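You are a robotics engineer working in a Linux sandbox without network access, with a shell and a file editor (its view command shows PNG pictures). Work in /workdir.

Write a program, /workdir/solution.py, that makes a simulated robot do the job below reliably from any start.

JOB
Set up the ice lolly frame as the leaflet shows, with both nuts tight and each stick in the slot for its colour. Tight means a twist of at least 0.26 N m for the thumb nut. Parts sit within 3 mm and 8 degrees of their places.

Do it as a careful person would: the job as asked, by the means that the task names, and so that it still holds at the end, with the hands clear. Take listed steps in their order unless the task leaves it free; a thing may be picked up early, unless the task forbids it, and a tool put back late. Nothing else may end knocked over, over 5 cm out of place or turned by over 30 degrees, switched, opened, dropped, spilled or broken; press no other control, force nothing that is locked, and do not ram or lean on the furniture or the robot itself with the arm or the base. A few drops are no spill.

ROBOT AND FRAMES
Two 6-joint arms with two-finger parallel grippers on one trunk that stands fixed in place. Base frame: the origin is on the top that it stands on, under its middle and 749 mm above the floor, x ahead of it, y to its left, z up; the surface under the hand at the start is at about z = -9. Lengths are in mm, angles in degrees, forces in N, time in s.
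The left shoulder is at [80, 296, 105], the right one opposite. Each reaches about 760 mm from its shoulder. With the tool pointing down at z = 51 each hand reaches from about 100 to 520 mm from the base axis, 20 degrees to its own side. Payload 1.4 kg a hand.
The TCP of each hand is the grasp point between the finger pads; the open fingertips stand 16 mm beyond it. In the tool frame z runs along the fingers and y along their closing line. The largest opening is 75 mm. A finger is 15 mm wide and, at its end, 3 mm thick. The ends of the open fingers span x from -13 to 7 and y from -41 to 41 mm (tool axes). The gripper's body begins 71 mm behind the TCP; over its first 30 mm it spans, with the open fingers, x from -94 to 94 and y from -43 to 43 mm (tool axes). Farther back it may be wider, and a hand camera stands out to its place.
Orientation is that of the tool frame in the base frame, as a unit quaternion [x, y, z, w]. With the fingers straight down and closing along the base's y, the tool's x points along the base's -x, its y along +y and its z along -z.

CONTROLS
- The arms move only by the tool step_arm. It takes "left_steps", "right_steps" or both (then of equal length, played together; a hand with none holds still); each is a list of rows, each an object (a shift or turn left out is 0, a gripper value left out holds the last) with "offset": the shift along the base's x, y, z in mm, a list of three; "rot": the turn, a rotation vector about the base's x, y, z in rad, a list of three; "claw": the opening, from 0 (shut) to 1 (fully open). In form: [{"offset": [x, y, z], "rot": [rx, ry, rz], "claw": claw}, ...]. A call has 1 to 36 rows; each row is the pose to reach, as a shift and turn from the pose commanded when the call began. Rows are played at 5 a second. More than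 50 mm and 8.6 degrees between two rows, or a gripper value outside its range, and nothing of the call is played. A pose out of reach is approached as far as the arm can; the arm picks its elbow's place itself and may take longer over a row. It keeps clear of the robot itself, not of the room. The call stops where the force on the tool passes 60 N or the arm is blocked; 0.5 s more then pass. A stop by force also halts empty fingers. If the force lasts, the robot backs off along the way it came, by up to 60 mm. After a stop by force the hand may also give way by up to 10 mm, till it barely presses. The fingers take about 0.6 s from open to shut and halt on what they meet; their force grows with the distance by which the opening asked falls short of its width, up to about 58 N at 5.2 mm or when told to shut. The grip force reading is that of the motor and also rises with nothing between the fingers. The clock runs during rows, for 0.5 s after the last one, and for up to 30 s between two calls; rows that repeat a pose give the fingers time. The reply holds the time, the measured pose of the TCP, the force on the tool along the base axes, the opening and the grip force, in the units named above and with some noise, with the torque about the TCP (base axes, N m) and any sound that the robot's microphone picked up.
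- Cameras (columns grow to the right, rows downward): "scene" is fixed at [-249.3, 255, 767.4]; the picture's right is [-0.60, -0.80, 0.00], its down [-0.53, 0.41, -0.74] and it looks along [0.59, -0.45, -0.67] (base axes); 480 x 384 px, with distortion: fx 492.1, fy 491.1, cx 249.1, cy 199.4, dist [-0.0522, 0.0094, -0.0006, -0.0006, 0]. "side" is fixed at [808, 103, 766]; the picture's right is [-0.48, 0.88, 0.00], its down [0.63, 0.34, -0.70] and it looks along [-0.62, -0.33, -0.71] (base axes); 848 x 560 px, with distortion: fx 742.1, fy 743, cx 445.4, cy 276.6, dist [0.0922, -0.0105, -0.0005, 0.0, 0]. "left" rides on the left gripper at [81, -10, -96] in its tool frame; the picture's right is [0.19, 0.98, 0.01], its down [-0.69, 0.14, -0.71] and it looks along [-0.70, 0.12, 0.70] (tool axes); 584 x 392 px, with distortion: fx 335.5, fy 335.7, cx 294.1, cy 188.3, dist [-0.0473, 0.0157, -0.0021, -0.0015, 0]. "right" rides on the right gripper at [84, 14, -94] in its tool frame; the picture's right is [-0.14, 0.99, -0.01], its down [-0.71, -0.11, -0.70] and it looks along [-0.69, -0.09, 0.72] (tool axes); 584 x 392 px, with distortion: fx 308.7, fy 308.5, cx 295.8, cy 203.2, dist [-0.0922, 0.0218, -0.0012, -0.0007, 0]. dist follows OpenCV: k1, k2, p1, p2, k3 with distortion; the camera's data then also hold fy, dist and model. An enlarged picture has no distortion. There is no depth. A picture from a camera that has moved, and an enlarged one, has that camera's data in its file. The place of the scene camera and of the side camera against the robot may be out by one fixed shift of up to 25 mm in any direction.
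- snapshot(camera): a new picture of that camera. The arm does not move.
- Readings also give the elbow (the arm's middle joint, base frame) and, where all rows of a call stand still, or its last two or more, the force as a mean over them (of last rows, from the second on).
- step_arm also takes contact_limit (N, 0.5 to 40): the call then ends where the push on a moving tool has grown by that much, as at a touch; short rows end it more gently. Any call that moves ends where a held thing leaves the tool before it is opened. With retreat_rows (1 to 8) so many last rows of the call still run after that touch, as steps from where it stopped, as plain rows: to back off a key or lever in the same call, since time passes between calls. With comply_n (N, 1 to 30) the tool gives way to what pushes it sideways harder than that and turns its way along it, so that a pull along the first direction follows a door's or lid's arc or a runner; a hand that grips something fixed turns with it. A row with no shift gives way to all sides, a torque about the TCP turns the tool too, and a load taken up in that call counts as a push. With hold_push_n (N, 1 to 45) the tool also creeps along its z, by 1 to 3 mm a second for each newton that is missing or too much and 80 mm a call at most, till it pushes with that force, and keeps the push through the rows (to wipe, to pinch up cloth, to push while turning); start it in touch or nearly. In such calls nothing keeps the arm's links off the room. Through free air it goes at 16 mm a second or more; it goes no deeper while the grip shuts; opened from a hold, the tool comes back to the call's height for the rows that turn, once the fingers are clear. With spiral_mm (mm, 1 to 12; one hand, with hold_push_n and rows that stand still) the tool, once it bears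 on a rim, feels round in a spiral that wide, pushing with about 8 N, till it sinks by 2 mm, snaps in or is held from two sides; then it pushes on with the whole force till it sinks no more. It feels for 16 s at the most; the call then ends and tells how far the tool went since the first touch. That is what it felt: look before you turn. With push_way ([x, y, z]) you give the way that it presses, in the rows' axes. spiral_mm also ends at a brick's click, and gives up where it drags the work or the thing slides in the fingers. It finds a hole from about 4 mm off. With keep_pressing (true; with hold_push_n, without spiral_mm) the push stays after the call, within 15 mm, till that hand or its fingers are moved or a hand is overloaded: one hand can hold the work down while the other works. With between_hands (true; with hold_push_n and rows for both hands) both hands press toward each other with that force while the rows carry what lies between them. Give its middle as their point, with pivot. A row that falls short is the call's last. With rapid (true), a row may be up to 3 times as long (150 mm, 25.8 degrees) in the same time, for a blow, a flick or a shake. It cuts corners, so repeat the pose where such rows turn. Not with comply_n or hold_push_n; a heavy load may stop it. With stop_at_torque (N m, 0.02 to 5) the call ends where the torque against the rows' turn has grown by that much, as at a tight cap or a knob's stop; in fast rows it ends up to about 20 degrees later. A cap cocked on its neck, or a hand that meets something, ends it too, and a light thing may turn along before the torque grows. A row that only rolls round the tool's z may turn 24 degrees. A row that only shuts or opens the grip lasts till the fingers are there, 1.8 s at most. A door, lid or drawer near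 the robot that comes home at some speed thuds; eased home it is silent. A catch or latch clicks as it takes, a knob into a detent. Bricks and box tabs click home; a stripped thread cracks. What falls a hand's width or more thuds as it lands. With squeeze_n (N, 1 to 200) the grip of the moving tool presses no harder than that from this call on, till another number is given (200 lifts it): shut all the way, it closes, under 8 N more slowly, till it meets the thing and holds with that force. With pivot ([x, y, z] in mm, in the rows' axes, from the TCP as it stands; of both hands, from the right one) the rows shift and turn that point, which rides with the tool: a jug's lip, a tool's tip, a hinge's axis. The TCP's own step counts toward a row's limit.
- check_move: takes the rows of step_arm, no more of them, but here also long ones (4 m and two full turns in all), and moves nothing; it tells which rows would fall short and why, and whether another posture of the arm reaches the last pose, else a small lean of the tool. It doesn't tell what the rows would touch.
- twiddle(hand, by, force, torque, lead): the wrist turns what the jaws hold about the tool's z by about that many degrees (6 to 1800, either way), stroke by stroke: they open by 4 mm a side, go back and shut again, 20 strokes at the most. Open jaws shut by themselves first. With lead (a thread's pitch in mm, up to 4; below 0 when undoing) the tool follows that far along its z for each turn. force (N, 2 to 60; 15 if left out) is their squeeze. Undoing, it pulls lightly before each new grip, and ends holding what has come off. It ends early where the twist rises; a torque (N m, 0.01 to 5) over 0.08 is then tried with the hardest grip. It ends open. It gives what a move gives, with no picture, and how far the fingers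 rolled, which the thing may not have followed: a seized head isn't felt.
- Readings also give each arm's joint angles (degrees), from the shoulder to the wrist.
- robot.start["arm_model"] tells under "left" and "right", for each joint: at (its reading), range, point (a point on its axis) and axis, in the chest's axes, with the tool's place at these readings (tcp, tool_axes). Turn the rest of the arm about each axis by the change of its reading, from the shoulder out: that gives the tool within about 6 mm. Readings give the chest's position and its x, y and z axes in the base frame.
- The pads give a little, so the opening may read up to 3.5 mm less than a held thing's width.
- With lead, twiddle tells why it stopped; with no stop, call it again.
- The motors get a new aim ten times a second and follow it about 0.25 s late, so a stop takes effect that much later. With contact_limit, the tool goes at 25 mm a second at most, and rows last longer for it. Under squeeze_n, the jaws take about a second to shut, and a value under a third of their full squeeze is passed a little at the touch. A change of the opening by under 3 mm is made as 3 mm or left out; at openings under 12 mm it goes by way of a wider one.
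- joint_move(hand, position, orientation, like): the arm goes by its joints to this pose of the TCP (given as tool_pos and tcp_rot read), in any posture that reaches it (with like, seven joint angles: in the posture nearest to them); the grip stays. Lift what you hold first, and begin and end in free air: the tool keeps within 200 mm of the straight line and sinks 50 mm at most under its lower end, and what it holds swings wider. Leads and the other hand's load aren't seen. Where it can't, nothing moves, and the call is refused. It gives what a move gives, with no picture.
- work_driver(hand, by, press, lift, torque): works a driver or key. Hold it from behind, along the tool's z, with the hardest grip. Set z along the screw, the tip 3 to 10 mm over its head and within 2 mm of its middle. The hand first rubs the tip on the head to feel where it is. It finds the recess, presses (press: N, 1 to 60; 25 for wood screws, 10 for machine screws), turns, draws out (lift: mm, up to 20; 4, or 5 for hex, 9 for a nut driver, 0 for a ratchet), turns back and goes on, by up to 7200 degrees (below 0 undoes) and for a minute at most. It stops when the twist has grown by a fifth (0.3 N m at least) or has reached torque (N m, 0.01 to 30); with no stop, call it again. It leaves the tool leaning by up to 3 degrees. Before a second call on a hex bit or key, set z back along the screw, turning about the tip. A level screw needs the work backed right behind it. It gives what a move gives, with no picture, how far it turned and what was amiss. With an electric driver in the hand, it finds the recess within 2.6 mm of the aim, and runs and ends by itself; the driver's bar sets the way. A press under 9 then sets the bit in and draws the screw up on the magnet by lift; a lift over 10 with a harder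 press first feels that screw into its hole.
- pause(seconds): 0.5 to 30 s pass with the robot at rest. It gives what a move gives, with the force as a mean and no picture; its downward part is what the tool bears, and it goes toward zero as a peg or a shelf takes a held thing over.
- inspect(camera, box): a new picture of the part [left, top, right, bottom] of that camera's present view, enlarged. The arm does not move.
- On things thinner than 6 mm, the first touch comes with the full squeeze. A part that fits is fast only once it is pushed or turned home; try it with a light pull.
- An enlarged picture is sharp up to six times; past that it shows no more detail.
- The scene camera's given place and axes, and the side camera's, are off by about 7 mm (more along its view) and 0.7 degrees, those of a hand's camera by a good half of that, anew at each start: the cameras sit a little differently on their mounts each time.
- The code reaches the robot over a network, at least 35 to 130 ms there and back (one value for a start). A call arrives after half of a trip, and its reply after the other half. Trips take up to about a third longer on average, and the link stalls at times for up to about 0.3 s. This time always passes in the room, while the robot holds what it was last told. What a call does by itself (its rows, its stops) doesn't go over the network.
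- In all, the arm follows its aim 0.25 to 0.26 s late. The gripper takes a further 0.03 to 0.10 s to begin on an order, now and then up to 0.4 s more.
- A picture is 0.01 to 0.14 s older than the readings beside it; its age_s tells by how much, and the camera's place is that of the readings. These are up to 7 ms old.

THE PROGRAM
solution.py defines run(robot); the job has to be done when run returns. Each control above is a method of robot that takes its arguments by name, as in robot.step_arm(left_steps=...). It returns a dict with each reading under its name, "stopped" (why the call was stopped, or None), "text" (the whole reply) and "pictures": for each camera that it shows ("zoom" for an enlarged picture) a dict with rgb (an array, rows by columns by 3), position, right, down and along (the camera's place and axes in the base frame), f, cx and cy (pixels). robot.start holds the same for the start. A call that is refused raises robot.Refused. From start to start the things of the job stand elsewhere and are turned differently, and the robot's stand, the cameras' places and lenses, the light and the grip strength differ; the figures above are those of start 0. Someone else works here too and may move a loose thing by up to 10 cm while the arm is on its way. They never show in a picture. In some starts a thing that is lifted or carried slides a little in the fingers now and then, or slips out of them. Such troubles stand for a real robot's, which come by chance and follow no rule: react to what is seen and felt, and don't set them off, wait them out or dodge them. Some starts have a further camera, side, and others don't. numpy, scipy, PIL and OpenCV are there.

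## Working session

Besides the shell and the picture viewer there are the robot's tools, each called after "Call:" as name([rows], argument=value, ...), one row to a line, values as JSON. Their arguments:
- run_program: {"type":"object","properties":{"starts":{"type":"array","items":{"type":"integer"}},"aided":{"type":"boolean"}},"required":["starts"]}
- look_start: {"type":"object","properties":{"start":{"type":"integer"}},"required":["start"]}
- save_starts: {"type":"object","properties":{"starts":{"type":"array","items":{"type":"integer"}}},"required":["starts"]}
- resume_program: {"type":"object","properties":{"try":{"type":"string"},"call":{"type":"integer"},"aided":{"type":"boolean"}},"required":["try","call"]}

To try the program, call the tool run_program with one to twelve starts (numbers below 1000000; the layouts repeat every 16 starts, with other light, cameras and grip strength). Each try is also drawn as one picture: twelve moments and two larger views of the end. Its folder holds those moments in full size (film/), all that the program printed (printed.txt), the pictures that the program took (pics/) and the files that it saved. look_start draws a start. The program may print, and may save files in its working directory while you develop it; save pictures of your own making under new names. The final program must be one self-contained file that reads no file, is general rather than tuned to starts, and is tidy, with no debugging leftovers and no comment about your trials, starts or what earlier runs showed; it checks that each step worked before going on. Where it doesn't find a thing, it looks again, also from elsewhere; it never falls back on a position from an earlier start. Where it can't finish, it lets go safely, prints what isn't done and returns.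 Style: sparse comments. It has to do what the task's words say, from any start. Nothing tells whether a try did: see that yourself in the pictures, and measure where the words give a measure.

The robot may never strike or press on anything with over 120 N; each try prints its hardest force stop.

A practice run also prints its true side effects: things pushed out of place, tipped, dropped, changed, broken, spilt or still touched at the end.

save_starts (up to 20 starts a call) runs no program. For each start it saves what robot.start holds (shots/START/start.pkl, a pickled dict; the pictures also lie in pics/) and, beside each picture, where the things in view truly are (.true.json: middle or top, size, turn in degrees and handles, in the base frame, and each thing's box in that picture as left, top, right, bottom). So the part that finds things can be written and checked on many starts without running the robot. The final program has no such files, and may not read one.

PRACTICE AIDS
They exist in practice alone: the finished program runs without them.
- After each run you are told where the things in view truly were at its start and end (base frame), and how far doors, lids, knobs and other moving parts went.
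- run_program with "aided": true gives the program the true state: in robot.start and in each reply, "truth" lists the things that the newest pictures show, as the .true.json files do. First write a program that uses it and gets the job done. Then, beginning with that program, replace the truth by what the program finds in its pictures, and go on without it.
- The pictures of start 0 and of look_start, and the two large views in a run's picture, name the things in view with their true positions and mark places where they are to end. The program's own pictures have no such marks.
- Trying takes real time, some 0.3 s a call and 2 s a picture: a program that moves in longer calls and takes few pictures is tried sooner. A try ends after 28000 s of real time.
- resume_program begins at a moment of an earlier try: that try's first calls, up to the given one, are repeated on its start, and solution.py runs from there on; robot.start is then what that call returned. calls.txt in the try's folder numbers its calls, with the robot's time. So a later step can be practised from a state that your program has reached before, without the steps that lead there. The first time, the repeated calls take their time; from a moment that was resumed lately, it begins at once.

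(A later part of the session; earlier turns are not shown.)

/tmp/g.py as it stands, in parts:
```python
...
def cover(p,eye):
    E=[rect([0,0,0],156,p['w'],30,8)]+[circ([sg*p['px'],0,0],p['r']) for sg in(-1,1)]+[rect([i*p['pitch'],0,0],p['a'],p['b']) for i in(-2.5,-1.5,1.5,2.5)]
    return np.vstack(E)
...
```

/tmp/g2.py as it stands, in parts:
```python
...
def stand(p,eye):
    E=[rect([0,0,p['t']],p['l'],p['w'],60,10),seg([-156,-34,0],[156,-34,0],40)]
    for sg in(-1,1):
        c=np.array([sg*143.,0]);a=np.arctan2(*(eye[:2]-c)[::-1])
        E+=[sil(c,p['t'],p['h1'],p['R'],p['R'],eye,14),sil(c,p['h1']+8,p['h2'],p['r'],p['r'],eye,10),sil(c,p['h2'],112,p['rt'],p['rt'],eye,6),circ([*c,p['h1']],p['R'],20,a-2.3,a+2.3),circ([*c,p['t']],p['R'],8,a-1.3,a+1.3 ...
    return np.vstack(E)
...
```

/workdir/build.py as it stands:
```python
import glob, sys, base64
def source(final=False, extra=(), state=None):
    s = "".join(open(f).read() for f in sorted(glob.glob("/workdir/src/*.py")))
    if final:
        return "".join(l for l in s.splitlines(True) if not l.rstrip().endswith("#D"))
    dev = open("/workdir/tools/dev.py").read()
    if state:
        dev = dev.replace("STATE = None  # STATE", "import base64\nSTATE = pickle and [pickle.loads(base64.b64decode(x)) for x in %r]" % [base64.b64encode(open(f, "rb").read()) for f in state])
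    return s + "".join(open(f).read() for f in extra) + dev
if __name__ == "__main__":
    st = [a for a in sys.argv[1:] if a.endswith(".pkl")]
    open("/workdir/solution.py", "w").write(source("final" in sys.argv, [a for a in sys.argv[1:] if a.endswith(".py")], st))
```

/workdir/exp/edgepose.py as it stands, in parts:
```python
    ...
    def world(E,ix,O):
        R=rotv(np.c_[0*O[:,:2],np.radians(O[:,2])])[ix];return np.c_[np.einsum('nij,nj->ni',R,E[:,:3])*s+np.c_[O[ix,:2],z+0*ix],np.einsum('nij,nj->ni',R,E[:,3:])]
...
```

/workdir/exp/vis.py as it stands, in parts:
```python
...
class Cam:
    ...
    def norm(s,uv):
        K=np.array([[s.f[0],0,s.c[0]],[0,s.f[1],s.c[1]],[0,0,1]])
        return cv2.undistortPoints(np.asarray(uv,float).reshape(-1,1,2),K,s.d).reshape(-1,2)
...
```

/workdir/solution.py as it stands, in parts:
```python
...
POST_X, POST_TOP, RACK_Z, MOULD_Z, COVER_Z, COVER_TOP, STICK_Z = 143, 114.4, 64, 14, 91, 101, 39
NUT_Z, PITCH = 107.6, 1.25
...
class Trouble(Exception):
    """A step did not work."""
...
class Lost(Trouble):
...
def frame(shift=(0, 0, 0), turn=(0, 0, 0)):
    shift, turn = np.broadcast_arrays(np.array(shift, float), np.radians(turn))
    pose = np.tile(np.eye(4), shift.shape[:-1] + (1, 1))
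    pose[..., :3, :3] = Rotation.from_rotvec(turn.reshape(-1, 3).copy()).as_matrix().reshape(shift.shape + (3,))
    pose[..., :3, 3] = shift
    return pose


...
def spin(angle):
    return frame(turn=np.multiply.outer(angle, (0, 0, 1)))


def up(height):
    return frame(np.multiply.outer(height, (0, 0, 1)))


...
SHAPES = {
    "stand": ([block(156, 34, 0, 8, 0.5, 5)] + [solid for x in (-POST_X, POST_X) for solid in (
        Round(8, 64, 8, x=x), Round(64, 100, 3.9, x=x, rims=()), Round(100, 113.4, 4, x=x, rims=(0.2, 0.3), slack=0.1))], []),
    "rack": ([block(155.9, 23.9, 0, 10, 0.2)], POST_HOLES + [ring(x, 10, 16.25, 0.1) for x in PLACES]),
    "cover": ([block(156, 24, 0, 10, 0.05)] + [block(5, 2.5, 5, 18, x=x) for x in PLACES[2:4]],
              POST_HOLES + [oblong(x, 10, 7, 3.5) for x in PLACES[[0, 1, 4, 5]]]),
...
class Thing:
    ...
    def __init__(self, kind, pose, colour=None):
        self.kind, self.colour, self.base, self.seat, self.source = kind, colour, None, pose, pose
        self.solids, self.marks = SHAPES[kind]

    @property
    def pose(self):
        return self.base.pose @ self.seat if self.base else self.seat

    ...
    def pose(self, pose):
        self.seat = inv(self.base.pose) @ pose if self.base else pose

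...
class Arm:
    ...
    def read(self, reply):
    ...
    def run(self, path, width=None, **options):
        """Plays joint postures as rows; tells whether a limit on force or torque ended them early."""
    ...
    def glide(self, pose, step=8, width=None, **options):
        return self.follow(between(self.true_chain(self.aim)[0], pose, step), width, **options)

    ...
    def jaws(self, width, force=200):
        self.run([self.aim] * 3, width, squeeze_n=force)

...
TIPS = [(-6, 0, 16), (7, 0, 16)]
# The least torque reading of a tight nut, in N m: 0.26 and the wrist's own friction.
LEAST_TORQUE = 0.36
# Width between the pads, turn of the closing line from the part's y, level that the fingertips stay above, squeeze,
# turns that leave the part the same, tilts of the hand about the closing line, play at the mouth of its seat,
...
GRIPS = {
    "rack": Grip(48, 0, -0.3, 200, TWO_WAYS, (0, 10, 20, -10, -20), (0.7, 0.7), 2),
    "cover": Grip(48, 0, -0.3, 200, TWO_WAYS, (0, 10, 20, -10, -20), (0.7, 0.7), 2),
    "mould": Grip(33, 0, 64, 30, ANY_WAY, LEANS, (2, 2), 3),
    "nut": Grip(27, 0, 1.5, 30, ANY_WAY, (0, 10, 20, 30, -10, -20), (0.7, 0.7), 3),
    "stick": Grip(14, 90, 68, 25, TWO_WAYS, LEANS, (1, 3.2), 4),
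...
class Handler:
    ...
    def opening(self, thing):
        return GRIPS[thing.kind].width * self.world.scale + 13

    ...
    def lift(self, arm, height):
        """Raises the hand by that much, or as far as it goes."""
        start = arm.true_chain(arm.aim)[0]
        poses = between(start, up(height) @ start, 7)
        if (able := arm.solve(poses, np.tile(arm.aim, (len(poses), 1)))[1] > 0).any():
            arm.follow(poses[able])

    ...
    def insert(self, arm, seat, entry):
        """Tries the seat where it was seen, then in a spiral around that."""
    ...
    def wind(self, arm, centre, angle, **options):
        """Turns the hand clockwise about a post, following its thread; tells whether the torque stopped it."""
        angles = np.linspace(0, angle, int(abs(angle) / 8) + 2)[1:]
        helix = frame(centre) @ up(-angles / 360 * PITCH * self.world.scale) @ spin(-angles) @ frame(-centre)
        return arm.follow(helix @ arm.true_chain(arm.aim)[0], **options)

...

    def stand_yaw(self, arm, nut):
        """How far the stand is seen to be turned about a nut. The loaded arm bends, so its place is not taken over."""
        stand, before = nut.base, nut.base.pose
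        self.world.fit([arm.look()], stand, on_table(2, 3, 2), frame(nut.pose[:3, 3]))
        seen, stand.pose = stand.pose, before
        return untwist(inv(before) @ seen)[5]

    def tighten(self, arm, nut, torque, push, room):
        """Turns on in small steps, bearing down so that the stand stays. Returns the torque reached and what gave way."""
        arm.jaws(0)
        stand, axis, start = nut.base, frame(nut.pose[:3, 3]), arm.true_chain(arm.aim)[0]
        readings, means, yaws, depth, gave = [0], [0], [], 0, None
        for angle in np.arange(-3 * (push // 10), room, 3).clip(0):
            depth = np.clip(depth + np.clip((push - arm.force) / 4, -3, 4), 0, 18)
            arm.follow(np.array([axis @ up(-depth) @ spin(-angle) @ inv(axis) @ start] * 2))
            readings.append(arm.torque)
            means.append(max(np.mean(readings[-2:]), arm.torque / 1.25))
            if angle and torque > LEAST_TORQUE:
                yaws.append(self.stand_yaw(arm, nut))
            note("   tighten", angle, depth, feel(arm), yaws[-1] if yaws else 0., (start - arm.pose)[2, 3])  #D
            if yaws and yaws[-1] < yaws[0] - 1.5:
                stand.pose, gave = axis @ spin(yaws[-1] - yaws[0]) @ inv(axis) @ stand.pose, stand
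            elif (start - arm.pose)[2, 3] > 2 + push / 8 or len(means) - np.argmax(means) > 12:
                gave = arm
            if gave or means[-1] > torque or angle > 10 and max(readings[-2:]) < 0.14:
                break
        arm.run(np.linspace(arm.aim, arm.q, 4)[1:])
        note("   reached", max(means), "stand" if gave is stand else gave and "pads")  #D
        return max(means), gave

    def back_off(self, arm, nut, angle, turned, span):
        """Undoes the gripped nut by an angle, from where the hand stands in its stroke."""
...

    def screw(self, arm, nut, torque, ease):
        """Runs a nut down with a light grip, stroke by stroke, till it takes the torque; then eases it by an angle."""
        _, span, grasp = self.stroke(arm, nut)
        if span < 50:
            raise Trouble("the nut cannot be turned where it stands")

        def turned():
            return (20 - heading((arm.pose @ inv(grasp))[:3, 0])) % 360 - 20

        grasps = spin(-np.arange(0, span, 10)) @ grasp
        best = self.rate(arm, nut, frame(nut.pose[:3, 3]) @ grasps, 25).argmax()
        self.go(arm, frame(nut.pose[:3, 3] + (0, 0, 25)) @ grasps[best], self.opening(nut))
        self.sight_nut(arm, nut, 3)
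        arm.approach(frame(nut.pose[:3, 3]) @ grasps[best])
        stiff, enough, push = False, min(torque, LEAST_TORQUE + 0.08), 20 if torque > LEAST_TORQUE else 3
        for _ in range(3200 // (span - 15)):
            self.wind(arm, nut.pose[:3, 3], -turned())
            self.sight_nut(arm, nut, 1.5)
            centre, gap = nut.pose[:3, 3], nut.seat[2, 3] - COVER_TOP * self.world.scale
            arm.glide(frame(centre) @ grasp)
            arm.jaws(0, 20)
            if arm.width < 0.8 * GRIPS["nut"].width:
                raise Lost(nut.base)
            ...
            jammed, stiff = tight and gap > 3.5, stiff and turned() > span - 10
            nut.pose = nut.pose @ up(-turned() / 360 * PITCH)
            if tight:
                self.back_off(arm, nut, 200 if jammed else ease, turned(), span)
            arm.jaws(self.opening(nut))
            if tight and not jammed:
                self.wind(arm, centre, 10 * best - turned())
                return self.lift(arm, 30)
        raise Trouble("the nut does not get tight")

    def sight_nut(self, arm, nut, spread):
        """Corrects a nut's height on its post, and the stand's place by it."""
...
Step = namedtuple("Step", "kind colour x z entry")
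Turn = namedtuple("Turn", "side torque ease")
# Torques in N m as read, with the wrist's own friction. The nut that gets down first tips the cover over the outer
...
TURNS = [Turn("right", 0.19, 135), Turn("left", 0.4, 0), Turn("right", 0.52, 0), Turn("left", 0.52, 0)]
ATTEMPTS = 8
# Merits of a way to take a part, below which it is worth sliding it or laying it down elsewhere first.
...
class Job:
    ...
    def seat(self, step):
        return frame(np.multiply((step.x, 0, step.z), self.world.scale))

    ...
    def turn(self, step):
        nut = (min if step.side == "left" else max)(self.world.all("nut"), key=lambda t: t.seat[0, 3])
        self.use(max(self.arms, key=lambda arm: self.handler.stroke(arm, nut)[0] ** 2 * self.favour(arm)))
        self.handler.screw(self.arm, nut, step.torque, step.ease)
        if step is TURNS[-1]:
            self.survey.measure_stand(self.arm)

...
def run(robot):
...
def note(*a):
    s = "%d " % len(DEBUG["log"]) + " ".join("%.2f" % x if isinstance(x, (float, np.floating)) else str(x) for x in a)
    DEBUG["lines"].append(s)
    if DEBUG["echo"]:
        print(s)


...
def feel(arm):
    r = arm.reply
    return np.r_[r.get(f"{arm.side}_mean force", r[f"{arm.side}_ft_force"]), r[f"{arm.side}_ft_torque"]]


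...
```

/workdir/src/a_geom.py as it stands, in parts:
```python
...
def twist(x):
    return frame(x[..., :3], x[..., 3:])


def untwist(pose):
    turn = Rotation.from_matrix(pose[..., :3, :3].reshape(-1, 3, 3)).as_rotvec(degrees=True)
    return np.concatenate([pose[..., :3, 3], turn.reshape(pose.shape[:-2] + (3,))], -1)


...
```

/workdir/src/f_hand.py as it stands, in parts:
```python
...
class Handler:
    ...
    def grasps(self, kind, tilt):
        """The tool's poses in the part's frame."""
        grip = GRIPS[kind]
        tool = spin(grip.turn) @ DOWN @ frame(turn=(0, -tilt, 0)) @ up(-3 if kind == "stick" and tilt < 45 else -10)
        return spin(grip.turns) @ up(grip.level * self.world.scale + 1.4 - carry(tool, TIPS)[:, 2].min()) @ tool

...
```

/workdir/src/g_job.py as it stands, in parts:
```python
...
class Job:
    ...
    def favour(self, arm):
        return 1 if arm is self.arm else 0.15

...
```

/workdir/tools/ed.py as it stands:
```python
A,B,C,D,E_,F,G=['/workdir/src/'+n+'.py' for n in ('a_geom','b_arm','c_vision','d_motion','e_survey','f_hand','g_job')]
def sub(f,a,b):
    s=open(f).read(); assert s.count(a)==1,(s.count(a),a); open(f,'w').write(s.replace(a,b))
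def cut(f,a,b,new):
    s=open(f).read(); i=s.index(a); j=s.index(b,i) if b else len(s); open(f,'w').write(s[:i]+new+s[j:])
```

```bash
cd /workdir && python3 - <<'E'
import sys; sys.path.insert(0,'tools')
from ed import *
sub(A,"""        self.solids, self.marks = SHAPES[kind]
""","""        self.solids, self.marks = SHAPES[kind]
        self.stiff = False
""")
sub(F,"""# The least torque reading of a tight nut, in N m: 0.26 and the wrist's own friction.
LEAST_TORQUE = 0.36
""","""# Torque readings in N m, with the wrist's own friction: of a nut that bears on the cover, and the least of a tight one.
STIFF, LEAST_TORQUE = 0.17, 0.36
""")
sub(F,"""            if yaws and yaws[-1] < yaws[0] - 1.5:
                stand.pose, gave = axis @ spin(yaws[-1] - yaws[0]) @ inv(axis) @ stand.pose, stand
""","""            if yaws and yaws[-1] < yaws[0] - 1.5:
                gave = stand
""")
sub(F,"""        arm.run(np.linspace(arm.aim, arm.q, 4)[1:])
""","""        arm.run(np.linspace(arm.aim, arm.q, 4)[1:])
        if yaws and yaws[-1] < -1:
            stand.pose = axis @ spin(yaws[-1]) @ inv(axis) @ stand.pose
""")
sub(F,'''    def stand_yaw(self, arm, nut):''','''    def run_down(self, arm, centre, angle, near):
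        """Turns a free nut on; tells whether it got stiff. A stop on torque springs back, so the last of it goes bit by bit."""
        parts, limit = (angle // 15, 0.3) if near else (1, 0.18)
        return any(self.wind(arm, centre, angle / parts, stop_at_torque=limit) or arm.torque > STIFF for _ in range(parts))

    def stand_yaw(self, arm, nut):''')
sub(F,'''    def screw(self, arm, nut, torque, ease):
        """Runs a nut down with a light grip, stroke by stroke, till it takes the torque; then eases it by an angle."""''',
'''    def screw(self, arm, nut, torque, short):
        """Runs a nut down, stroke by stroke, till it takes the torque or is only that far short of the cover."""''')
cut(F,"        stiff, enough, push = False,","        raise Trouble(\"the nut does not get tight\")",'''        enough, push = min(torque, LEAST_TORQUE + 0.06), 20 if torque > LEAST_TORQUE else 3
        for _ in range(3600 // (span - 15)):
            self.wind(arm, nut.pose[:3, 3], -turned())
            self.sight_nut(arm, nut, 1.5)
            centre, gap = nut.pose[:3, 3], nut.seat[2, 3] - COVER_TOP * self.world.scale
            arm.glide(frame(centre) @ grasp)
            arm.jaws(0, 20)
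            if arm.width < 0.8 * GRIPS["nut"].width:
                raise Lost(nut.base)
            stiff = nut.stiff or self.run_down(arm, centre, span - 15, gap < 2.2)
            note("   stroke", turned(), gap, stiff, arm.width, feel(arm))  #D
            reached, gave = self.tighten(arm, nut, torque, push, span - turned()) if stiff else (0, None)
            tight, lead = reached > (enough if gave else torque), turned() / 360 * PITCH
            nut.pose, nut.stiff = nut.pose @ up(-lead), gap < 2.2 and (reached > STIFF or bool(gave))
            if gave:
                enough = max(enough - 0.02, min(torque, LEAST_TORQUE))
                push = np.clip(push + (9 if gave is nut.base else -8), 3, 38)
            if jammed := tight and gap > 3.5:
                self.back_off(arm, nut, 200, turned(), span)
            arm.jaws(self.opening(nut))
            if (tight and not jammed) or gap - lead < short:
                self.wind(arm, centre, 10 * best - turned())
                return self.lift(arm, 30)
''')
cut(G,'Turn = namedtuple','ATTEMPTS','''Turn = namedtuple("Turn", "side torque short", defaults=[-np.inf])
# Torques in N m as read. One nut alone would tip the cover over the outer mould, so both get down before either is tight.
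TURNS = [Turn("right", 0.19, short=1.8), Turn("left", 0.19), Turn("right", 0.52), Turn("left", 0.52)]
''')
sub(G,"step.ease","step.short")
E
python3 build.py final && python3 tools/lint.py && awk 'length>130{print NR": "length": "$0}' solution.py; cat tools/lint.py | head -30; ls runs/038_start13[69]/state* runs/036_start133/state* runs/036_start128/state*
```

```text
never used []
unknown attrs []
1955 lines; long: [971, 1394, 1581, 1589, 1816]
563: 131:         return np.where(self.inside(pixels), 1 - np.minimum(distance / np.hypot(reach, (0.45 + edges[:, 6]) * zoom), 1) ** 2, 0.25)
971: 135:             shifts = self.world.random.normal(size=(40, 6)) * spread * (0.3, 1, 1, 1, 1, 0.6) + spread * np.array([0, -1, 0, -1, 0, 0])
1212: 131:         tops = [COVER_TOP] if "cover" in kinds else [z for kind, z in (("rack", RACK_Z + 10), ("mould", COVER_Z)) if kind in kinds]
1292: 132:         patches = carry(plan, [[(x + dx, dy, 0) for dx in (-3, -1, 1, 3) for dy in (-2, -1, 0, 1, 2)] for x in PLAN_SCALE * PLACES])
1394: 136:         across = [frame((x * scale, 0, 0)) @ self.grasps(thing.kind, tilt) for x in range(-140, 141, 35) for tilt in range(-45, 31, 15)]
1581: 135:             stand.pose = stand.pose @ seat @ twist(untwist(inv(stand.pose @ seat) @ thing.pose) * (0.5, 0.5, 0, 0, 0, 0.5)) @ inv(seat)
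1589: 133:             rounds = frame(spin(720 * phase + 137 * attempt)[:, :3, 0] * (1 + attempt / 4)) @ spin(0.1 * attempt * np.sin(9 * phase))
1816: 133:                 options.append((merit * self.favour(arm) * (1.2 - norm(thing.pose[:3, 3] - arm.points[0]) / 1500), arm, thing, *way))
1833: 131:             merit, *way = max((handler.plan_drag(arm, thing, *pinch, target, rise) for pinch in handler.pinches(thing)), key=first)
import ast,builtins,sys,symtable
sys.path.append('/workdir'); import build
src=build.source(True); tree=ast.parse(src)
top=symtable.symtable(src,'s','exec'); known={s.get_name() for s in top.get_symbols() if s.is_assigned() or s.is_imported() or s.is_namespace()}|set(dir(builtins))
def walk(t):
    for s in t.get_symbols():
        if s.is_global() and s.is_referenced() and s.get_name() not in known: print('undefined',s.get_name(),t.get_name())
    for c in t.get_children(): walk(c)
walk(top)
loads={n.attr for n in ast.walk(tree) if isinstance(n,ast.Attribute) and isinstance(n.ctx,ast.Load)}|{n.id for n in ast.walk(tree) if isinstance(n,ast.Name) and isinstance(n.ctx,ast.Load)}
defs={n.name for n in ast.walk(tree) if isinstance(n,(ast.FunctionDef,ast.ClassDef))}|{n.attr for n in ast.walk(tree) if isinstance(n,ast.Attribute) and isinstance(n.ctx,ast.Store)}
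print('never used',sorted(n for n in (defs|known)-loads-set(dir(builtins)) if not n.startswith('_')))
own={n.attr for n in ast.walk(tree) if isinstance(n,ast.Attribute) and (getattr(n.value,'id',None) or getattr(n.value,'attr',None)) in ('self','arm','world','handler','survey','mover','thing','view','stand','nut','calibration','job')}
print('unknown attrs',sorted(own-defs)); print(len(src.splitlines()),'lines; long:',[i+1 for i,l in enumerate(src.splitlines()) if len(l)>132])
runs/036_start128/state_120.pkl
runs/036_start128/state_142.pkl
runs/036_start128/state_166.pkl
runs/036_start128/state_189.pkl
runs/036_start128/state_219.pkl
runs/036_start128/state_245.pkl
runs/036_start128/state_269.pkl
runs/036_start128/state_294.pkl
runs/036_start128/state_379.pkl
runs/036_start128/state_45.pkl
runs/036_start128/state_461.pkl
runs/036_start128/state_497.pkl
runs/036_start128/state_543.pkl
runs/036_start128/state_567.pkl
runs/036_start128/state_590.pkl
runs/036_start128/state_613.pkl
runs/036_start128/state_637.pkl
runs/036_start128/state_659.pkl
runs/036_start128/state_73.pkl
runs/036_start128/state_96.pkl
runs/036_start133/state_100.pkl
runs/036_start133/state_123.pkl
runs/036_start133/state_146.pkl
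runs/036_start133/state_168.pkl
runs/036_start133/state_191.pkl
runs/036_start133/state_216.pkl
runs/036_start133/state_246.pkl
runs/036_start133/state_270.pkl
runs/036_start133/state_297.pkl
runs/036_start133/state_372.pkl
runs/036_start133/state_456.pkl
runs/036_start133/state_50.pkl
runs/036_start133/state_556.pkl
runs/036_start133/state_596.pkl
runs/036_start133/state_621.pkl
runs/036_start133/state_643.pkl
runs/036_start133/state_666.pkl
runs/036_start133/state_742.pkl
runs/036_start133/state_766.pkl
runs/036_start133/state_78.pkl
runs/038_start136/state_124.pkl
runs/038_start136/state_147.pkl
runs/038_start136/state_169.pkl
runs/038_start136/state_192.pkl
runs/038_start136/state_215.pkl
runs/038_start136/state_237.pkl
runs/038_start136/state_260.pkl
runs/038_start136/state_285.pkl
runs/038_start136/state_314.pkl
runs/038_start136/state_338.pkl
runs/038_start136/state_425.pkl
runs/038_start136/state_50.pkl
runs/038_start136/state_528.pkl
runs/038_start136/state_595.pkl
runs/038_start136/state_656.pkl
runs/038_start136/state_679.pkl
runs/038_start136/state_702.pkl
runs/038_start136/state_727.pkl
runs/038_start136/state_751.pkl
runs/038_start136/state_774.pkl
runs/038_start139/state_119.pkl
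runs/038_start139/state_143.pkl
runs/038_start139/state_166.pkl
runs/038_start139/state_188.pkl
runs/038_start139/state_210.pkl
runs/038_start139/state_249.pkl
runs/038_start139/state_275.pkl
runs/038_start139/state_311.pkl
runs/038_start139/state_379.pkl
runs/038_start139/state_459.pkl
runs/038_start139/state_46.pkl
runs/038_start139/state_549.pkl
runs/038_start139/state_613.pkl
runs/038_start139/state_638.pkl
runs/038_start139/state_661.pkl
runs/038_start139/state_683.pkl
runs/038_start139/state_708.pkl
runs/038_start139/state_732.pkl
runs/038_start139/state_74.pkl
runs/038_start139/state_96.pkl
```

```bash
cd /workdir && grep -n "run_down\|TURNS = " src/*.py | cut -c1-150; cat src/d_motion.py
```

```text
src/f_hand.py:359:    def run_down(self, arm, centre, angle, near):
src/f_hand.py:431:            stiff = nut.stiff or self.run_down(arm, centre, span - 15, gap < 2.2)
src/g_job.py:9:TURNS = [Turn("right", 0.19, short=1.8), Turn("left", 0.19), Turn("right", 0.52), Turn("left", 0.52)]


# ---------------------------------------------------------------- free motion

TRUNK = [Round(0, 80, 60), Solid([(x + dx, dy, z) for x, z in ((-10, 80), (-110, 500)) for dx in (-35, 35) for dy in (-30, 30)])]
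ARM_FOOT = [block(38, 102, 0, 20), Round(20, 150, 48)]
PARKED = np.array([-50.0, -30, 95, 80, 90, 0])


class Mover:
    """Moves the arms clear of the things, the robot and each other."""

    def __init__(self, world, arms):
        self.world, self.arms = world, arms
        self.postures = world.random.uniform((-115, -45, 35, 25, 35, -112), (115, 55, 150, 85, 145, 112), (9000, 6))
        self.visited, self.blanks = {arm: [arm.q] for arm in arms}, {}

    def skin(self, thing):
        points = np.vstack([part for solid in thing.solids for part in (solid.corners[::2], solid.fixed[::3, :3])])
        return points * self.world.scale

    def balls(self, arm, width):
        balls = hand_balls(width, arm.mount[:3, 3])
        if thing := arm.held:
            balls = np.vstack([balls, np.pad(carry(thing.seat, self.skin(thing)), ((0, 0), (0, 1)))])
        return balls

    def gaps(self, points, radii, ignore):
        """For each set of balls, the least distance to the things and to the robot's fixed parts."""
        radii = np.broadcast_to(radii, points.shape[:-1])
        gaps = np.full(radii.shape, 30.0)
        bodies = [(self.world.placing(t), t.solids) for t in self.world.things if t not in ignore]
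        bodies += [(np.eye(4), TRUNK)] + [(frame((*a.points[0, :2], 0)), ARM_FOOT) for a in self.arms]
        for placing, solids in bodies:
            corners = carry(placing, np.vstack([solid.corners for solid in solids]))
            near = np.maximum(corners.min(0) - points, points - corners.max(0)).max(-1) < radii + 30
            local = carry(inv(placing), points[near])
            gaps[near] = np.minimum(gaps[near], np.min([solid.distance(local) for solid in solids], 0) - radii[near])
        return gaps.min(1)

    def clearance(self, arm, q, balls, ignore=()):
        """For each posture, the least distance from the balls to anything but the table."""
        tools, _, joints = arm.true_chain(q)
        points, radii = carry(tools, balls[:, :3]), balls[:, 3]
        gaps = self.gaps(points, radii, [arm.held, *ignore])
        other = next(a for a in self.arms if a is not arm)
        tool, _, bends = other.true_chain(other.q)
        limbs = [(joints[:, 1:2], joints[:, 2:3], 38), (bends[1], bends[2], 60), (bends[2], bends[3], 70),
                 (bends[3], tool[:3, 3], 110)]
        for a, b, radius in limbs:
            part = np.clip(((points - a) * (b - a)).sum(-1, keepdims=True) / ((b - a) ** 2).sum(-1, keepdims=True), 0, 1)
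            gaps = np.minimum(gaps, (norm(points - a - part * (b - a), axis=-1) - radius - radii).min(1))
        return gaps

    def headroom(self, arm, q, balls):
        """Height of the lowest ball, and the distance kept from the row of leaning leaflets."""
        points = carry(arm.true_chain(q)[0], balls[:, :3])
        leaflets = self.world.all("leaflet")
        local = carry(inv(leaflets[0].pose if leaflets else frame((320, 0, 0), (0, 0, -90))), points)
        beside = np.clip(abs(local[..., 0]) - 300, 0, 80) * bool(leaflets)
        ahead = 0.5 * local[..., 2] - 0.87 * (local[..., 1] + beside)
        return (points[..., 2] - balls[:, 3]).min(-1), (ahead - balls[:, 3]).min(-1)

    def lookouts(self, arm):
        """Postures that are well above everything."""
        height, ahead = self.headroom(arm, self.postures, self.balls(arm, arm.width)[::-3])
        return self.postures[(height > (150 if arm.calibrated else 170)) & (ahead > 20)]

    def route(self, arm, goal, width):
        balls = self.balls(arm, max(arm.width, width or 0))
        ends = np.array([arm.aim, goal])
        gaps, places = self.clearance(arm, ends, balls), arm.chain(ends)[0][:, :3, 3]
        wanted = np.minimum((14, 120, 10), np.min([gaps, *self.headroom(arm, ends, balls)], 1) - 2)

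        def free(a, b):
            path = arm.sweep(a, b, 10, 3)
            away = norm(arm.chain(path)[0][:, None, :3, 3] - places, axis=-1)
            margins = np.array([self.clearance(arm, path, balls), *self.headroom(arm, path, balls)])
            return (margins.min(1) > wanted).all() and (margins[0] > (gaps - 3 + away / 4).min(1).clip(max=4)).all()

        if free(*ends):
            return [goal]
        for spread in (8, 16, 30):
            shifts = self.world.random.normal(size=(40, 6)) * spread * (0.3, 1, 1, 1, 1, 0.6) + spread * np.array([0, -1, 0, -1, 0, 0])
            for shift in shifts[np.argsort(norm(shifts, axis=1))]:
                for stops in (ends.mean(0)[None] + shift, ends + shift):
                    stops = [ends[0], *np.clip(stops, arm.limits[0] + 2, arm.limits[1] - 2), goal]
                    if all(free(a, b) for a, b in zip(stops, stops[1:])):
                        return stops[1:]
        raise Trouble(f"no free way for the {arm.side} arm")

    def travel(self, arm, goal, width=None):
        stops = [arm.aim, *self.route(arm, goal, width)]
        pace = (22, 5.5) if arm.held else (32, 7.5)
        path = np.vstack([arm.aim] + [arm.sweep(a, b, *pace) for a, b in zip(stops, stops[1:])])
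        eased = np.vstack([0.7 * path[0] + 0.3 * path[1], path[1:-1], 0.3 * path[-2] + 0.7 * goal, goal])
        arm.run(eased, width)
        if abs(arm.q - goal).max() > 4:
            note("short", arm.q, goal, arm.reply["text"][:200])  #D
            arm.aim, arm.doubt = arm.q.copy(), 3
            raise Trouble(f"the {arm.side} arm fell short")
        arm.trim()

    def draw_back(self, arm):
        """Lifts the hand and draws it toward its own shoulder."""
        folded = np.array([arm.q[0], -20, 95, 72, 90, arm.q[5]])
        arm.run(arm.sweep(arm.aim, folded, 20), 0)
        self.blanks[arm] = arm.look()

    def park(self, arm):
        if abs(arm.aim - PARKED).max() > 1:
            self.travel(arm, PARKED)

    def make_way(self, arm):
        self.park(next(a for a in self.arms if a is not arm))

    def vantage(self, arm, points, weights=1.0, novelty=0.3):
        """Goes where the camera shows most of the points, from a new side if it can, and looks."""
        postures, blank = self.lookouts(arm), self.blanks[arm]
        some = self.world.random.permutation(len(points))[:150]
        points, weights = points[some], np.broadcast_to(weights, len(points))[some]
        cameras = arm.true_chain(postures)[0] @ arm.eye()
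        local = carry(inv(cameras), points)
        pixels, distance = blank.project(carry(blank.pose, local))[0], norm(local, axis=-1)
        seen = blank.inside(pixels, 12) & blank.at(blank.clear, pixels)
        steep = (cameras[:, None, 2, 3] - points[:, 2]) / distance
        worth = seen * np.minimum(1, 380 / distance) ** 2 * np.minimum(1, steep / 0.65) ** 2
        apart = norm((postures[:, None] - self.visited[arm]) / (40, 30, 30, 20, 25, 60), axis=-1)
        marks = worth @ weights / max((worth @ weights).max(), 1e-6) + novelty * np.minimum(apart.min(1) / 3, 1)
        marks -= abs(postures - arm.q).max(1) / 1500 + (apart.min(1) < 0.3)
        best = postures[np.argsort(-marks)[:60]]
        best = best[self.clearance(arm, best, self.balls(arm, arm.width)) > 25]
        if not len(best):
            raise Trouble(f"the {arm.side} arm has nowhere to look from")
        self.visited[arm].append(best[0])
        self.travel(arm, best[0], None if arm.held else 0)
        return arm.look()
```

```bash
cd /workdir && python3 - <<'E'
import sys; sys.path.insert(0,'tools')
from ed import *
sub(D,"shifts = self.world.random.normal(size=(40, 6)) * spread * (0.3, 1, 1, 1, 1, 0.6) + spread * np.array([0, -1, 0, -1, 0, 0])",
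 "shifts = spread * self.world.random.normal((0, -1, 0, -1, 0, 0), (0.3, 1, 1, 1, 1, 0.6), (40, 6))")
sub(F,"""        across = [frame((x * scale, 0, 0)) @ self.grasps(thing.kind, tilt) for x in range(-140, 141, 35) for tilt in range(-45, 31, 15)]
""","""        across = [frame((x * scale, 0, 0)) @ self.grasps(thing.kind, tilt)
                  for x in range(-140, 141, 35) for tilt in range(-45, 31, 15)]
""")
sub(F,"""            stand.pose = stand.pose @ seat @ twist(untwist(inv(stand.pose @ seat) @ thing.pose) * (0.5, 0.5, 0, 0, 0, 0.5)) @ inv(seat)
""","""            miss = untwist(inv(stand.pose @ seat) @ thing.pose)
            stand.pose = stand.pose @ seat @ twist(miss * (0.5, 0.5, 0, 0, 0, 0.5)) @ inv(seat)
""")
sub(F,"""            rounds = frame(spin(720 * phase + 137 * attempt)[:, :3, 0] * (1 + attempt / 4)) @ spin(0.1 * attempt * np.sin(9 * phase))
""","""            circles = spin(720 * phase + 137 * attempt)[:, :3, 0] * (1 + attempt / 4)
            rounds = frame(circles) @ spin(0.1 * attempt * np.sin(9 * phase))
""")
sub(G,"""                options.append((merit * self.favour(arm) * (1.2 - norm(thing.pose[:3, 3] - arm.points[0]) / 1500), arm, thing, *way))
""","""                nearness = 1.2 - norm(thing.pose[:3, 3] - arm.points[0]) / 1500
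                options.append((merit * self.favour(arm) * nearness, arm, thing, *way))
""")
E
python3 tools/lint.py && python3 build.py && python3 -c "import solution"
```

```text
never used []
unknown attrs []
1959 lines; long: []
```

Call:
run_program(starts=[136,133,139,138,141,128,57,34], aided=true)

```text
start 136: the program ran to its end; ended at 1342 s after 902 calls; force stops 0; side effects: none; picture: runs/039_start136/film.png
truly, at the start (base frame, mm): mould stand middle [318.0, -206.0, 49.0], turned -89.0 degrees; mould rack middle [205.0, -213.0, -4.0], turned -82.0 degrees; slotted cover middle [438.0, -159.0, -4.0], turned -85.0 degrees; lolly mould middle [202.0, -14.0, 30.0], turned -92.0 degrees; red stick middle [282.0, -431.0, 48.0], turned -81.0 degrees; lolly mould middle [103.0, -10.0, 30.0], turned -84.0 degrees; green stick middle [350.0, -420.0, 48.0], turned -81.0 degrees; lolly mould middle [272.0, 4.0, 30.0], turned -83.0 degrees; yellow stick middle [419.0, -410.0, 48.0], turned -81.0 degrees; lolly mould middle [206.0, 63.0, 30.0], turned -94.0 degrees; yellow stick middle [453.0, -405.0, 48.0], turned -81.0 degrees; lolly mould middle [348.0, -6.0, 30.0], turned -87.0 degrees; green stick middle [385.0, -415.0, 48.0], turned -81.0 degrees; lolly mould middle [291.0, 84.0, 30.0], turned -72.0 degrees; red stick middle [316.0, -426.0, 48.0], turned -81.0 degrees; thumb nut middle [244.0, -513.0, -1.0], turned -95.0 degrees
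truly, at the end (base frame, mm): mould stand middle [346.0, -238.0, 49.0], turned -120.0 degrees; mould rack middle [345.0, -238.0, 61.0], turned -120.0 degrees; slotted cover middle [345.0, -237.0, 89.0], turned -120.0 degrees; lolly mould middle [292.0, -331.0, 44.0], turned -123.0 degrees; red stick middle [397.0, -144.0, 82.0], turned -119.0 degrees; lolly mould middle [313.0, -294.0, 44.0], turned -108.0 degrees; green stick middle [377.0, -181.0, 82.0], turned -120.0 degrees; lolly mould middle [355.0, -220.0, 44.0], turned -107.0 degrees; yellow stick middle [335.0, -255.0, 82.0], turned -119.0 degrees; lolly mould middle [334.0, -256.0, 44.0], turned -120.0 degrees; yellow stick middle [356.0, -218.0, 82.0], turned -120.0 degrees; lolly mould middle [376.0, -182.0, 44.0], turned -117.0 degrees; green stick middle [314.0, -292.0, 82.0], turned -120.0 degrees; lolly mould middle [397.0, -145.0, 44.0], turned -105.0 degrees; red stick middle [292.0, -330.0, 82.0], turned -120.0 degrees; thumb nut middle [418.0, -111.0, 102.0], turned 25.0 degrees
The frame is set up.

start 133: the program ran to its end; ended at 1205 s after 770 calls; force stops 0; side effects: none; picture: runs/039_start133/film.png
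truly, at the start (base frame, mm): mould stand middle [307.0, -234.0, 50.0], turned -93.0 degrees; mould rack middle [198.0, -228.0, -2.0], turned -82.0 degrees; slotted cover middle [420.0, -188.0, -2.0], turned -91.0 degrees; lolly mould middle [207.0, -26.0, 31.0], turned -92.0 degrees; red stick middle [222.0, -444.0, 49.0], turned -90.0 degrees; lolly mould middle [323.0, 113.0, 31.0], turned -101.0 degrees; green stick middle [291.0, -444.0, 49.0], turned -90.0 degrees; lolly mould middle [267.0, -18.0, 31.0], turned -71.0 degrees; yellow stick middle [358.0, -443.0, 49.0], turned -90.0 degrees; lolly mould middle [186.0, 58.0, 31.0], turned -93.0 degrees; yellow stick middle [394.0, -443.0, 49.0], turned -90.0 degrees; lolly mould middle [333.0, -21.0, 31.0], turned -90.0 degrees; green stick middle [325.0, -443.0, 49.0], turned -90.0 degrees; lolly mould middle [460.0, 58.0, 31.0], turned -72.0 degrees; red stick middle [254.0, -444.0, 49.0], turned -90.0 degrees; thumb nut middle [232.0, -565.0, 1.0], turned -92.0 degrees
truly, at the end (base frame, mm): mould stand middle [307.0, -234.0, 50.0], turned -93.0 degrees; mould rack middle [307.0, -234.0, 62.0], turned -93.0 degrees; slotted cover middle [307.0, -234.0, 89.0], turned -93.0 degrees; lolly mould middle [301.0, -341.0, 45.0], turned -84.0 degrees; red stick middle [302.0, -339.0, 82.0], turned -93.0 degrees; lolly mould middle [310.0, -170.0, 46.0], turned -104.0 degrees; green stick middle [309.0, -170.0, 82.0], turned -93.0 degrees; lolly mould middle [306.0, -256.0, 45.0], turned -60.0 degrees; yellow stick middle [305.0, -254.0, 82.0], turned -92.0 degrees; lolly mould middle [303.0, -297.0, 45.0], turned -97.0 degrees; yellow stick middle [307.0, -213.0, 82.0], turned -93.0 degrees; lolly mould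 middle [307.0, -213.0, 46.0], turned -89.0 degrees; green stick middle [304.0, -297.0, 82.0], turned -93.0 degrees; lolly mould middle [312.0, -127.0, 46.0], turned -69.0 degrees; red stick middle [311.0, -127.0, 82.0], turned -92.0 degrees; thumb nut middle [314.0, -90.0, 103.0], turned 78.0 degrees
The frame is set up.

start 139: the program ran to its end; ended at 1255 s after 841 calls; force stops 0; side effects: none; picture: runs/039_start139/film.png
truly, at the start (base frame, mm): mould stand middle [329.0, -212.0, 44.0], turned -92.0 degrees; mould rack middle [188.0, -213.0, -5.0], turned -106.0 degrees; slotted cover middle [422.0, -223.0, -5.0], turned -92.0 degrees; lolly mould middle [82.0, -135.0, 26.0], turned -84.0 degrees; red stick middle [70.0, -438.0, 43.0], turned -93.0 degrees; lolly mould middle [163.0, 21.0, 26.0], turned -108.0 degrees; green stick middle [136.0, -442.0, 43.0], turned -93.0 degrees; lolly mould middle [267.0, -24.0, 26.0], turned -114.0 degrees; yellow stick middle [197.0, -446.0, 43.0], turned -93.0 degrees; lolly mould middle [296.0, 61.0, 26.0], turned -89.0 degrees; yellow stick middle [229.0, -447.0, 43.0], turned -93.0 degrees; lolly mould middle [351.0, -20.0, 26.0], turned -100.0 degrees; green stick middle [165.0, -444.0, 43.0], turned -93.0 degrees; lolly mould middle [415.0, -32.0, 26.0], turned -78.0 degrees; red stick middle [102.0, -440.0, 43.0], turned -93.0 degrees; thumb nut middle [165.0, -515.0, -2.0], turned -129.0 degrees
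truly, at the end (base frame, mm): mould stand middle [329.0, -212.0, 44.0], turned -92.0 degrees; mould rack middle [328.0, -213.0, 55.0], turned -92.0 degrees; slotted cover middle [328.0, -213.0, 80.0], turned -92.0 degrees; lolly mould middle [324.0, -311.0, 39.0], turned -93.0 degrees; red stick middle [325.0, -311.0, 73.0], turned -92.0 degrees; lolly mould middle [326.0, -272.0, 39.0], turned -111.0 degrees; green stick middle [326.0, -271.0, 73.0], turned -92.0 degrees; lolly mould middle [327.0, -233.0, 39.0], turned -120.0 degrees; yellow stick middle [327.0, -232.0, 73.0], turned -92.0 degrees; lolly mould middle [330.0, -155.0, 39.0], turned -94.0 degrees; yellow stick middle [328.0, -193.0, 73.0], turned -92.0 degrees; lolly mould middle [329.0, -194.0, 39.0], turned -103.0 degrees; green stick middle [330.0, -154.0, 73.0], turned -92.0 degrees; lolly mould middle [331.0, -116.0, 39.0], turned -77.0 degrees; red stick middle [331.0, -115.0, 73.0], turned -92.0 degrees; thumb nut middle [334.0, -79.0, 92.0], turned -172.0 degrees
The frame is set up.

start 138: the program ran to its end; ended at 1483 s after 893 calls; force stops 0; side effects: none; picture: runs/039_start138/film.png
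truly, at the start (base frame, mm): mould stand middle [331.0, -194.0, 57.0], turned -87.0 degrees; mould rack middle [229.0, -206.0, 3.0], turned -81.0 degrees; slotted cover middle [428.0, -185.0, 3.0], turned -85.0 degrees; lolly mould middle [217.0, 3.0, 37.0], turned -85.0 degrees; green stick middle [308.0, -417.0, 56.0], turned -89.0 degrees; lolly mould middle [130.0, 39.0, 37.0], turned -87.0 degrees; yellow stick middle [378.0, -416.0, 56.0], turned -89.0 degrees; lolly mould middle [285.0, 22.0, 37.0], turned -83.0 degrees; red stick middle [237.0, -419.0, 56.0], turned -89.0 degrees; lolly mould middle [401.0, 129.0, 37.0], turned -105.0 degrees; red stick middle [272.0, -418.0, 56.0], turned -89.0 degrees; lolly mould middle [412.0, 25.0, 37.0], turned -90.0 degrees; yellow stick middle [413.0, -415.0, 56.0], turned -89.0 degrees; lolly mould middle [246.0, 121.0, 37.0], turned -83.0 degrees; green stick middle [343.0, -416.0, 56.0], turned -89.0 degrees; thumb nut middle [239.0, -509.0, 6.0], turned -82.0 degrees
truly, at the end (base frame, mm): mould stand middle [334.0, -198.0, 57.0], turned -99.0 degrees; mould rack middle [334.0, -198.0, 69.0], turned -99.0 degrees; slotted cover middle [334.0, -197.0, 97.0], turned -99.0 degrees; lolly mould middle [316.0, -305.0, 52.0], turned -101.0 degrees; green stick middle [351.0, -89.0, 90.0], turned -99.0 degrees; lolly mould middle [323.0, -263.0, 52.0], turned -116.0 degrees; yellow stick middle [323.0, -260.0, 90.0], turned -99.0 degrees; lolly mould middle [330.0, -220.0, 52.0], turned -84.0 degrees; red stick middle [337.0, -176.0, 90.0], turned -99.0 degrees; lolly mould middle [350.0, -90.0, 52.0], turned -110.0 degrees; red stick middle [330.0, -218.0, 90.0], turned -99.0 degrees; lolly mould middle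 [343.0, -134.0, 52.0], turned -109.0 degrees; yellow stick middle [343.0, -133.0, 90.0], turned -99.0 degrees; lolly mould middle [337.0, -177.0, 52.0], turned -101.0 degrees; green stick middle [316.0, -304.0, 90.0], turned -99.0 degrees; thumb nut middle [357.0, -51.0, 110.0], turned 98.0 degrees
The frame is set up.

start 141: the program ran to its end; ended at 1205 s after 706 calls; force stops 0; side effects: none; picture: runs/039_start141/film.png
truly, at the start (base frame, mm): mould stand middle [290.0, -187.0, 54.0], turned -91.0 degrees; mould rack middle [195.0, -186.0, -1.0], turned -91.0 degrees; slotted cover middle [391.0, -186.0, -1.0], turned -92.0 degrees; lolly mould middle [68.0, -90.0, 34.0], turned -63.0 degrees; red stick middle [172.0, -398.0, 52.0], turned -95.0 degrees; lolly mould middle [110.0, -20.0, 34.0], turned -93.0 degrees; yellow stick middle [315.0, -410.0, 52.0], turned -95.0 degrees; lolly mould middle [388.0, 22.0, 34.0], turned -86.0 degrees; green stick middle [243.0, -404.0, 52.0], turned -95.0 degrees; lolly mould middle [231.0, 134.0, 34.0], turned -111.0 degrees; green stick middle [279.0, -407.0, 52.0], turned -95.0 degrees; lolly mould middle [297.0, 27.0, 34.0], turned -80.0 degrees; yellow stick middle [351.0, -414.0, 52.0], turned -95.0 degrees; lolly mould middle [215.0, 57.0, 34.0], turned -126.0 degrees; red stick middle [207.0, -401.0, 52.0], turned -95.0 degrees; thumb nut middle [148.0, -474.0, 2.0], turned -115.0 degrees
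truly, at the end (base frame, mm): mould stand middle [288.0, -187.0, 54.0], turned -95.0 degrees; mould rack middle [287.0, -188.0, 66.0], turned -95.0 degrees; slotted cover middle [288.0, -186.0, 95.0], turned -95.0 degrees; lolly mould middle [285.0, -210.0, 49.0], turned -54.0 degrees; red stick middle [298.0, -75.0, 87.0], turned -95.0 degrees; lolly mould middle [297.0, -78.0, 49.0], turned -132.0 degrees; yellow stick middle [281.0, -253.0, 87.0], turned -95.0 degrees; lolly mould middle [289.0, -166.0, 49.0], turned -98.0 degrees; green stick middle [289.0, -164.0, 87.0], turned -95.0 degrees; lolly mould middle [292.0, -122.0, 49.0], turned -117.0 degrees; green stick middle [285.0, -208.0, 87.0], turned -95.0 degrees; lolly mould middle [280.0, -254.0, 49.0], turned -93.0 degrees; yellow stick middle [294.0, -119.0, 87.0], turned -95.0 degrees; lolly mould middle [278.0, -299.0, 49.0], turned -134.0 degrees; red stick middle [278.0, -297.0, 87.0], turned -95.0 degrees; thumb nut middle [301.0, -36.0, 108.0], turned -102.0 degrees
The frame is set up.

start 128: the program ran to its end; ended at 1157 s after 694 calls; force stops 0; side effects: none; picture: runs/039_start128/film.png
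truly, at the start (base frame, mm): mould stand middle [349.0, -218.0, 46.0], turned -89.0 degrees; mould rack middle [203.0, -227.0, -4.0], turned -84.0 degrees; slotted cover middle [434.0, -215.0, -4.0], turned -90.0 degrees; lolly mould middle [214.0, -19.0, 28.0], turned -81.0 degrees; green stick middle [303.0, -448.0, 45.0], turned -87.0 degrees; lolly mould middle [349.0, 108.0, 28.0], turned -114.0 degrees; yellow stick middle [368.0, -445.0, 45.0], turned -87.0 degrees; lolly mould middle [285.0, -28.0, 28.0], turned -116.0 degrees; red stick middle [237.0, -452.0, 45.0], turned -87.0 degrees; lolly mould middle [205.0, 52.0, 28.0], turned -73.0 degrees; red stick middle [270.0, -450.0, 45.0], turned -87.0 degrees; lolly mould middle [444.0, -14.0, 28.0], turned -90.0 degrees; yellow stick middle [401.0, -443.0, 45.0], turned -87.0 degrees; lolly mould middle [394.0, 45.0, 28.0], turned -108.0 degrees; green stick middle [335.0, -446.0, 45.0], turned -87.0 degrees; thumb nut middle [378.0, -523.0, -1.0], turned -75.0 degrees
truly, at the end (base frame, mm): mould stand middle [348.0, -217.0, 46.0], turned -89.0 degrees; mould rack middle [347.0, -217.0, 58.0], turned -89.0 degrees; slotted cover middle [347.0, -217.0, 84.0], turned -89.0 degrees; lolly mould middle [348.0, -318.0, 42.0], turned -83.0 degrees; green stick middle [346.0, -116.0, 77.0], turned -89.0 degrees; lolly mould middle [346.0, -116.0, 42.0], turned -112.0 degrees; yellow stick middle [347.0, -277.0, 77.0], turned -89.0 degrees; lolly mould middle [348.0, -277.0, 42.0], turned -110.0 degrees; red stick middle [347.0, -237.0, 77.0], turned -89.0 degrees; lolly mould middle [348.0, -236.0, 42.0], turned -78.0 degrees; red stick middle [346.0, -196.0, 77.0], turned -89.0 degrees; lolly mould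 middle [347.0, -156.0, 42.0], turned -97.0 degrees; yellow stick middle [346.0, -156.0, 77.0], turned -89.0 degrees; lolly mould middle [347.0, -196.0, 42.0], turned -103.0 degrees; green stick middle [348.0, -319.0, 77.0], turned -89.0 degrees; thumb nut middle [349.0, -356.0, 97.0], turned -42.0 degrees
The frame is set up.

start 57: the program ran to its end; ended at 1113 s after 733 calls; force stops 0; side effects: none; picture: runs/039_start57/film.png
truly, at the start (base frame, mm): mould stand middle [335.0, -181.0, 48.0], turned -81.0 degrees; mould rack middle [244.0, -174.0, -2.0], turned -79.0 degrees; slotted cover middle [420.0, -159.0, -2.0], turned -82.0 degrees; lolly mould middle [204.0, 14.0, 30.0], turned -87.0 degrees; red stick middle [240.0, -389.0, 47.0], turned -90.0 degrees; lolly mould middle [111.0, -45.0, 30.0], turned -94.0 degrees; green stick middle [305.0, -389.0, 47.0], turned -90.0 degrees; lolly mould middle [292.0, 19.0, 30.0], turned -73.0 degrees; yellow stick middle [369.0, -390.0, 47.0], turned -90.0 degrees; lolly mould middle [246.0, 113.0, 30.0], turned -73.0 degrees; yellow stick middle [402.0, -390.0, 47.0], turned -90.0 degrees; lolly mould middle [414.0, 51.0, 30.0], turned -110.0 degrees; green stick middle [337.0, -389.0, 47.0], turned -90.0 degrees; lolly mould middle [311.0, 110.0, 30.0], turned -77.0 degrees; red stick middle [272.0, -389.0, 47.0], turned -90.0 degrees; thumb nut middle [160.0, -398.0, 1.0], turned -51.0 degrees
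truly, at the end (base frame, mm): mould stand middle [335.0, -181.0, 48.0], turned -82.0 degrees; mould rack middle [335.0, -181.0, 59.0], turned -82.0 degrees; slotted cover middle [335.0, -182.0, 85.0], turned -82.0 degrees; lolly mould middle [343.0, -241.0, 44.0], turned -84.0 degrees; red stick middle [320.0, -83.0, 78.0], turned -82.0 degrees; lolly mould middle [349.0, -281.0, 44.0], turned -93.0 degrees; green stick middle [326.0, -123.0, 78.0], turned -81.0 degrees; lolly mould middle [337.0, -201.0, 44.0], turned -87.0 degrees; yellow stick middle [337.0, -202.0, 78.0], turned -81.0 degrees; lolly mould middle [331.0, -162.0, 44.0], turned -72.0 degrees; yellow stick middle [332.0, -162.0, 78.0], turned -82.0 degrees; lolly mould middle [319.0, -82.0, 44.0], turned -110.0 degrees; green stick middle [344.0, -241.0, 78.0], turned -81.0 degrees; lolly mould middle [325.0, -122.0, 44.0], turned -65.0 degrees; red stick middle [350.0, -280.0, 78.0], turned -81.0 degrees; thumb nut middle [315.0, -46.0, 97.0], turned -82.0 degrees
The frame is set up.

start 34: the program ran to its end; ended at 1156 s after 766 calls; force stops 0; side effects: none; picture: runs/039_start34/film.png
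truly, at the start (base frame, mm): mould stand middle [353.0, -184.0, 59.0], turned -85.0 degrees; mould rack middle [215.0, -189.0, 5.0], turned -75.0 degrees; slotted cover middle [442.0, -134.0, 5.0], turned -82.0 degrees; lolly mould middle [194.0, 17.0, 40.0], turned -78.0 degrees; green stick middle [322.0, -409.0, 58.0], turned -84.0 degrees; lolly mould middle [151.0, 81.0, 40.0], turned -85.0 degrees; yellow stick middle [390.0, -402.0, 58.0], turned -84.0 degrees; lolly mould middle [282.0, 22.0, 40.0], turned -96.0 degrees; red stick middle [252.0, -416.0, 58.0], turned -84.0 degrees; lolly mould middle [210.0, 114.0, 40.0], turned -73.0 degrees; red stick middle [285.0, -412.0, 58.0], turned -84.0 degrees; lolly mould middle [350.0, 44.0, 40.0], turned -88.0 degrees; yellow stick middle [428.0, -399.0, 58.0], turned -84.0 degrees; lolly mould middle [318.0, 113.0, 40.0], turned -81.0 degrees; green stick middle [355.0, -406.0, 58.0], turned -84.0 degrees; thumb nut middle [219.0, -489.0, 8.0], turned -82.0 degrees
truly, at the end (base frame, mm): mould stand middle [357.0, -184.0, 59.0], turned -88.0 degrees; mould rack middle [357.0, -184.0, 71.0], turned -88.0 degrees; slotted cover middle [356.0, -183.0, 99.0], turned -88.0 degrees; lolly mould middle [361.0, -292.0, 54.0], turned -93.0 degrees; green stick middle [352.0, -74.0, 92.0], turned -87.0 degrees; lolly mould middle [359.0, -249.0, 54.0], turned -94.0 degrees; yellow stick middle [353.0, -118.0, 92.0], turned -88.0 degrees; lolly mould middle [358.0, -205.0, 54.0], turned -109.0 degrees; red stick middle [356.0, -204.0, 92.0], turned -88.0 degrees; lolly mould middle [356.0, -162.0, 54.0], turned -73.0 degrees; red stick middle [355.0, -162.0, 92.0], turned -88.0 degrees; lolly mould middle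 [355.0, -118.0, 54.0], turned -90.0 degrees; yellow stick middle [358.0, -248.0, 92.0], turned -88.0 degrees; lolly mould middle [352.0, -76.0, 54.0], turned -72.0 degrees; green stick middle [361.0, -292.0, 92.0], turned -88.0 degrees; thumb nut middle [351.0, -35.0, 113.0], turned -111.0 degrees
The frame is set up.
```

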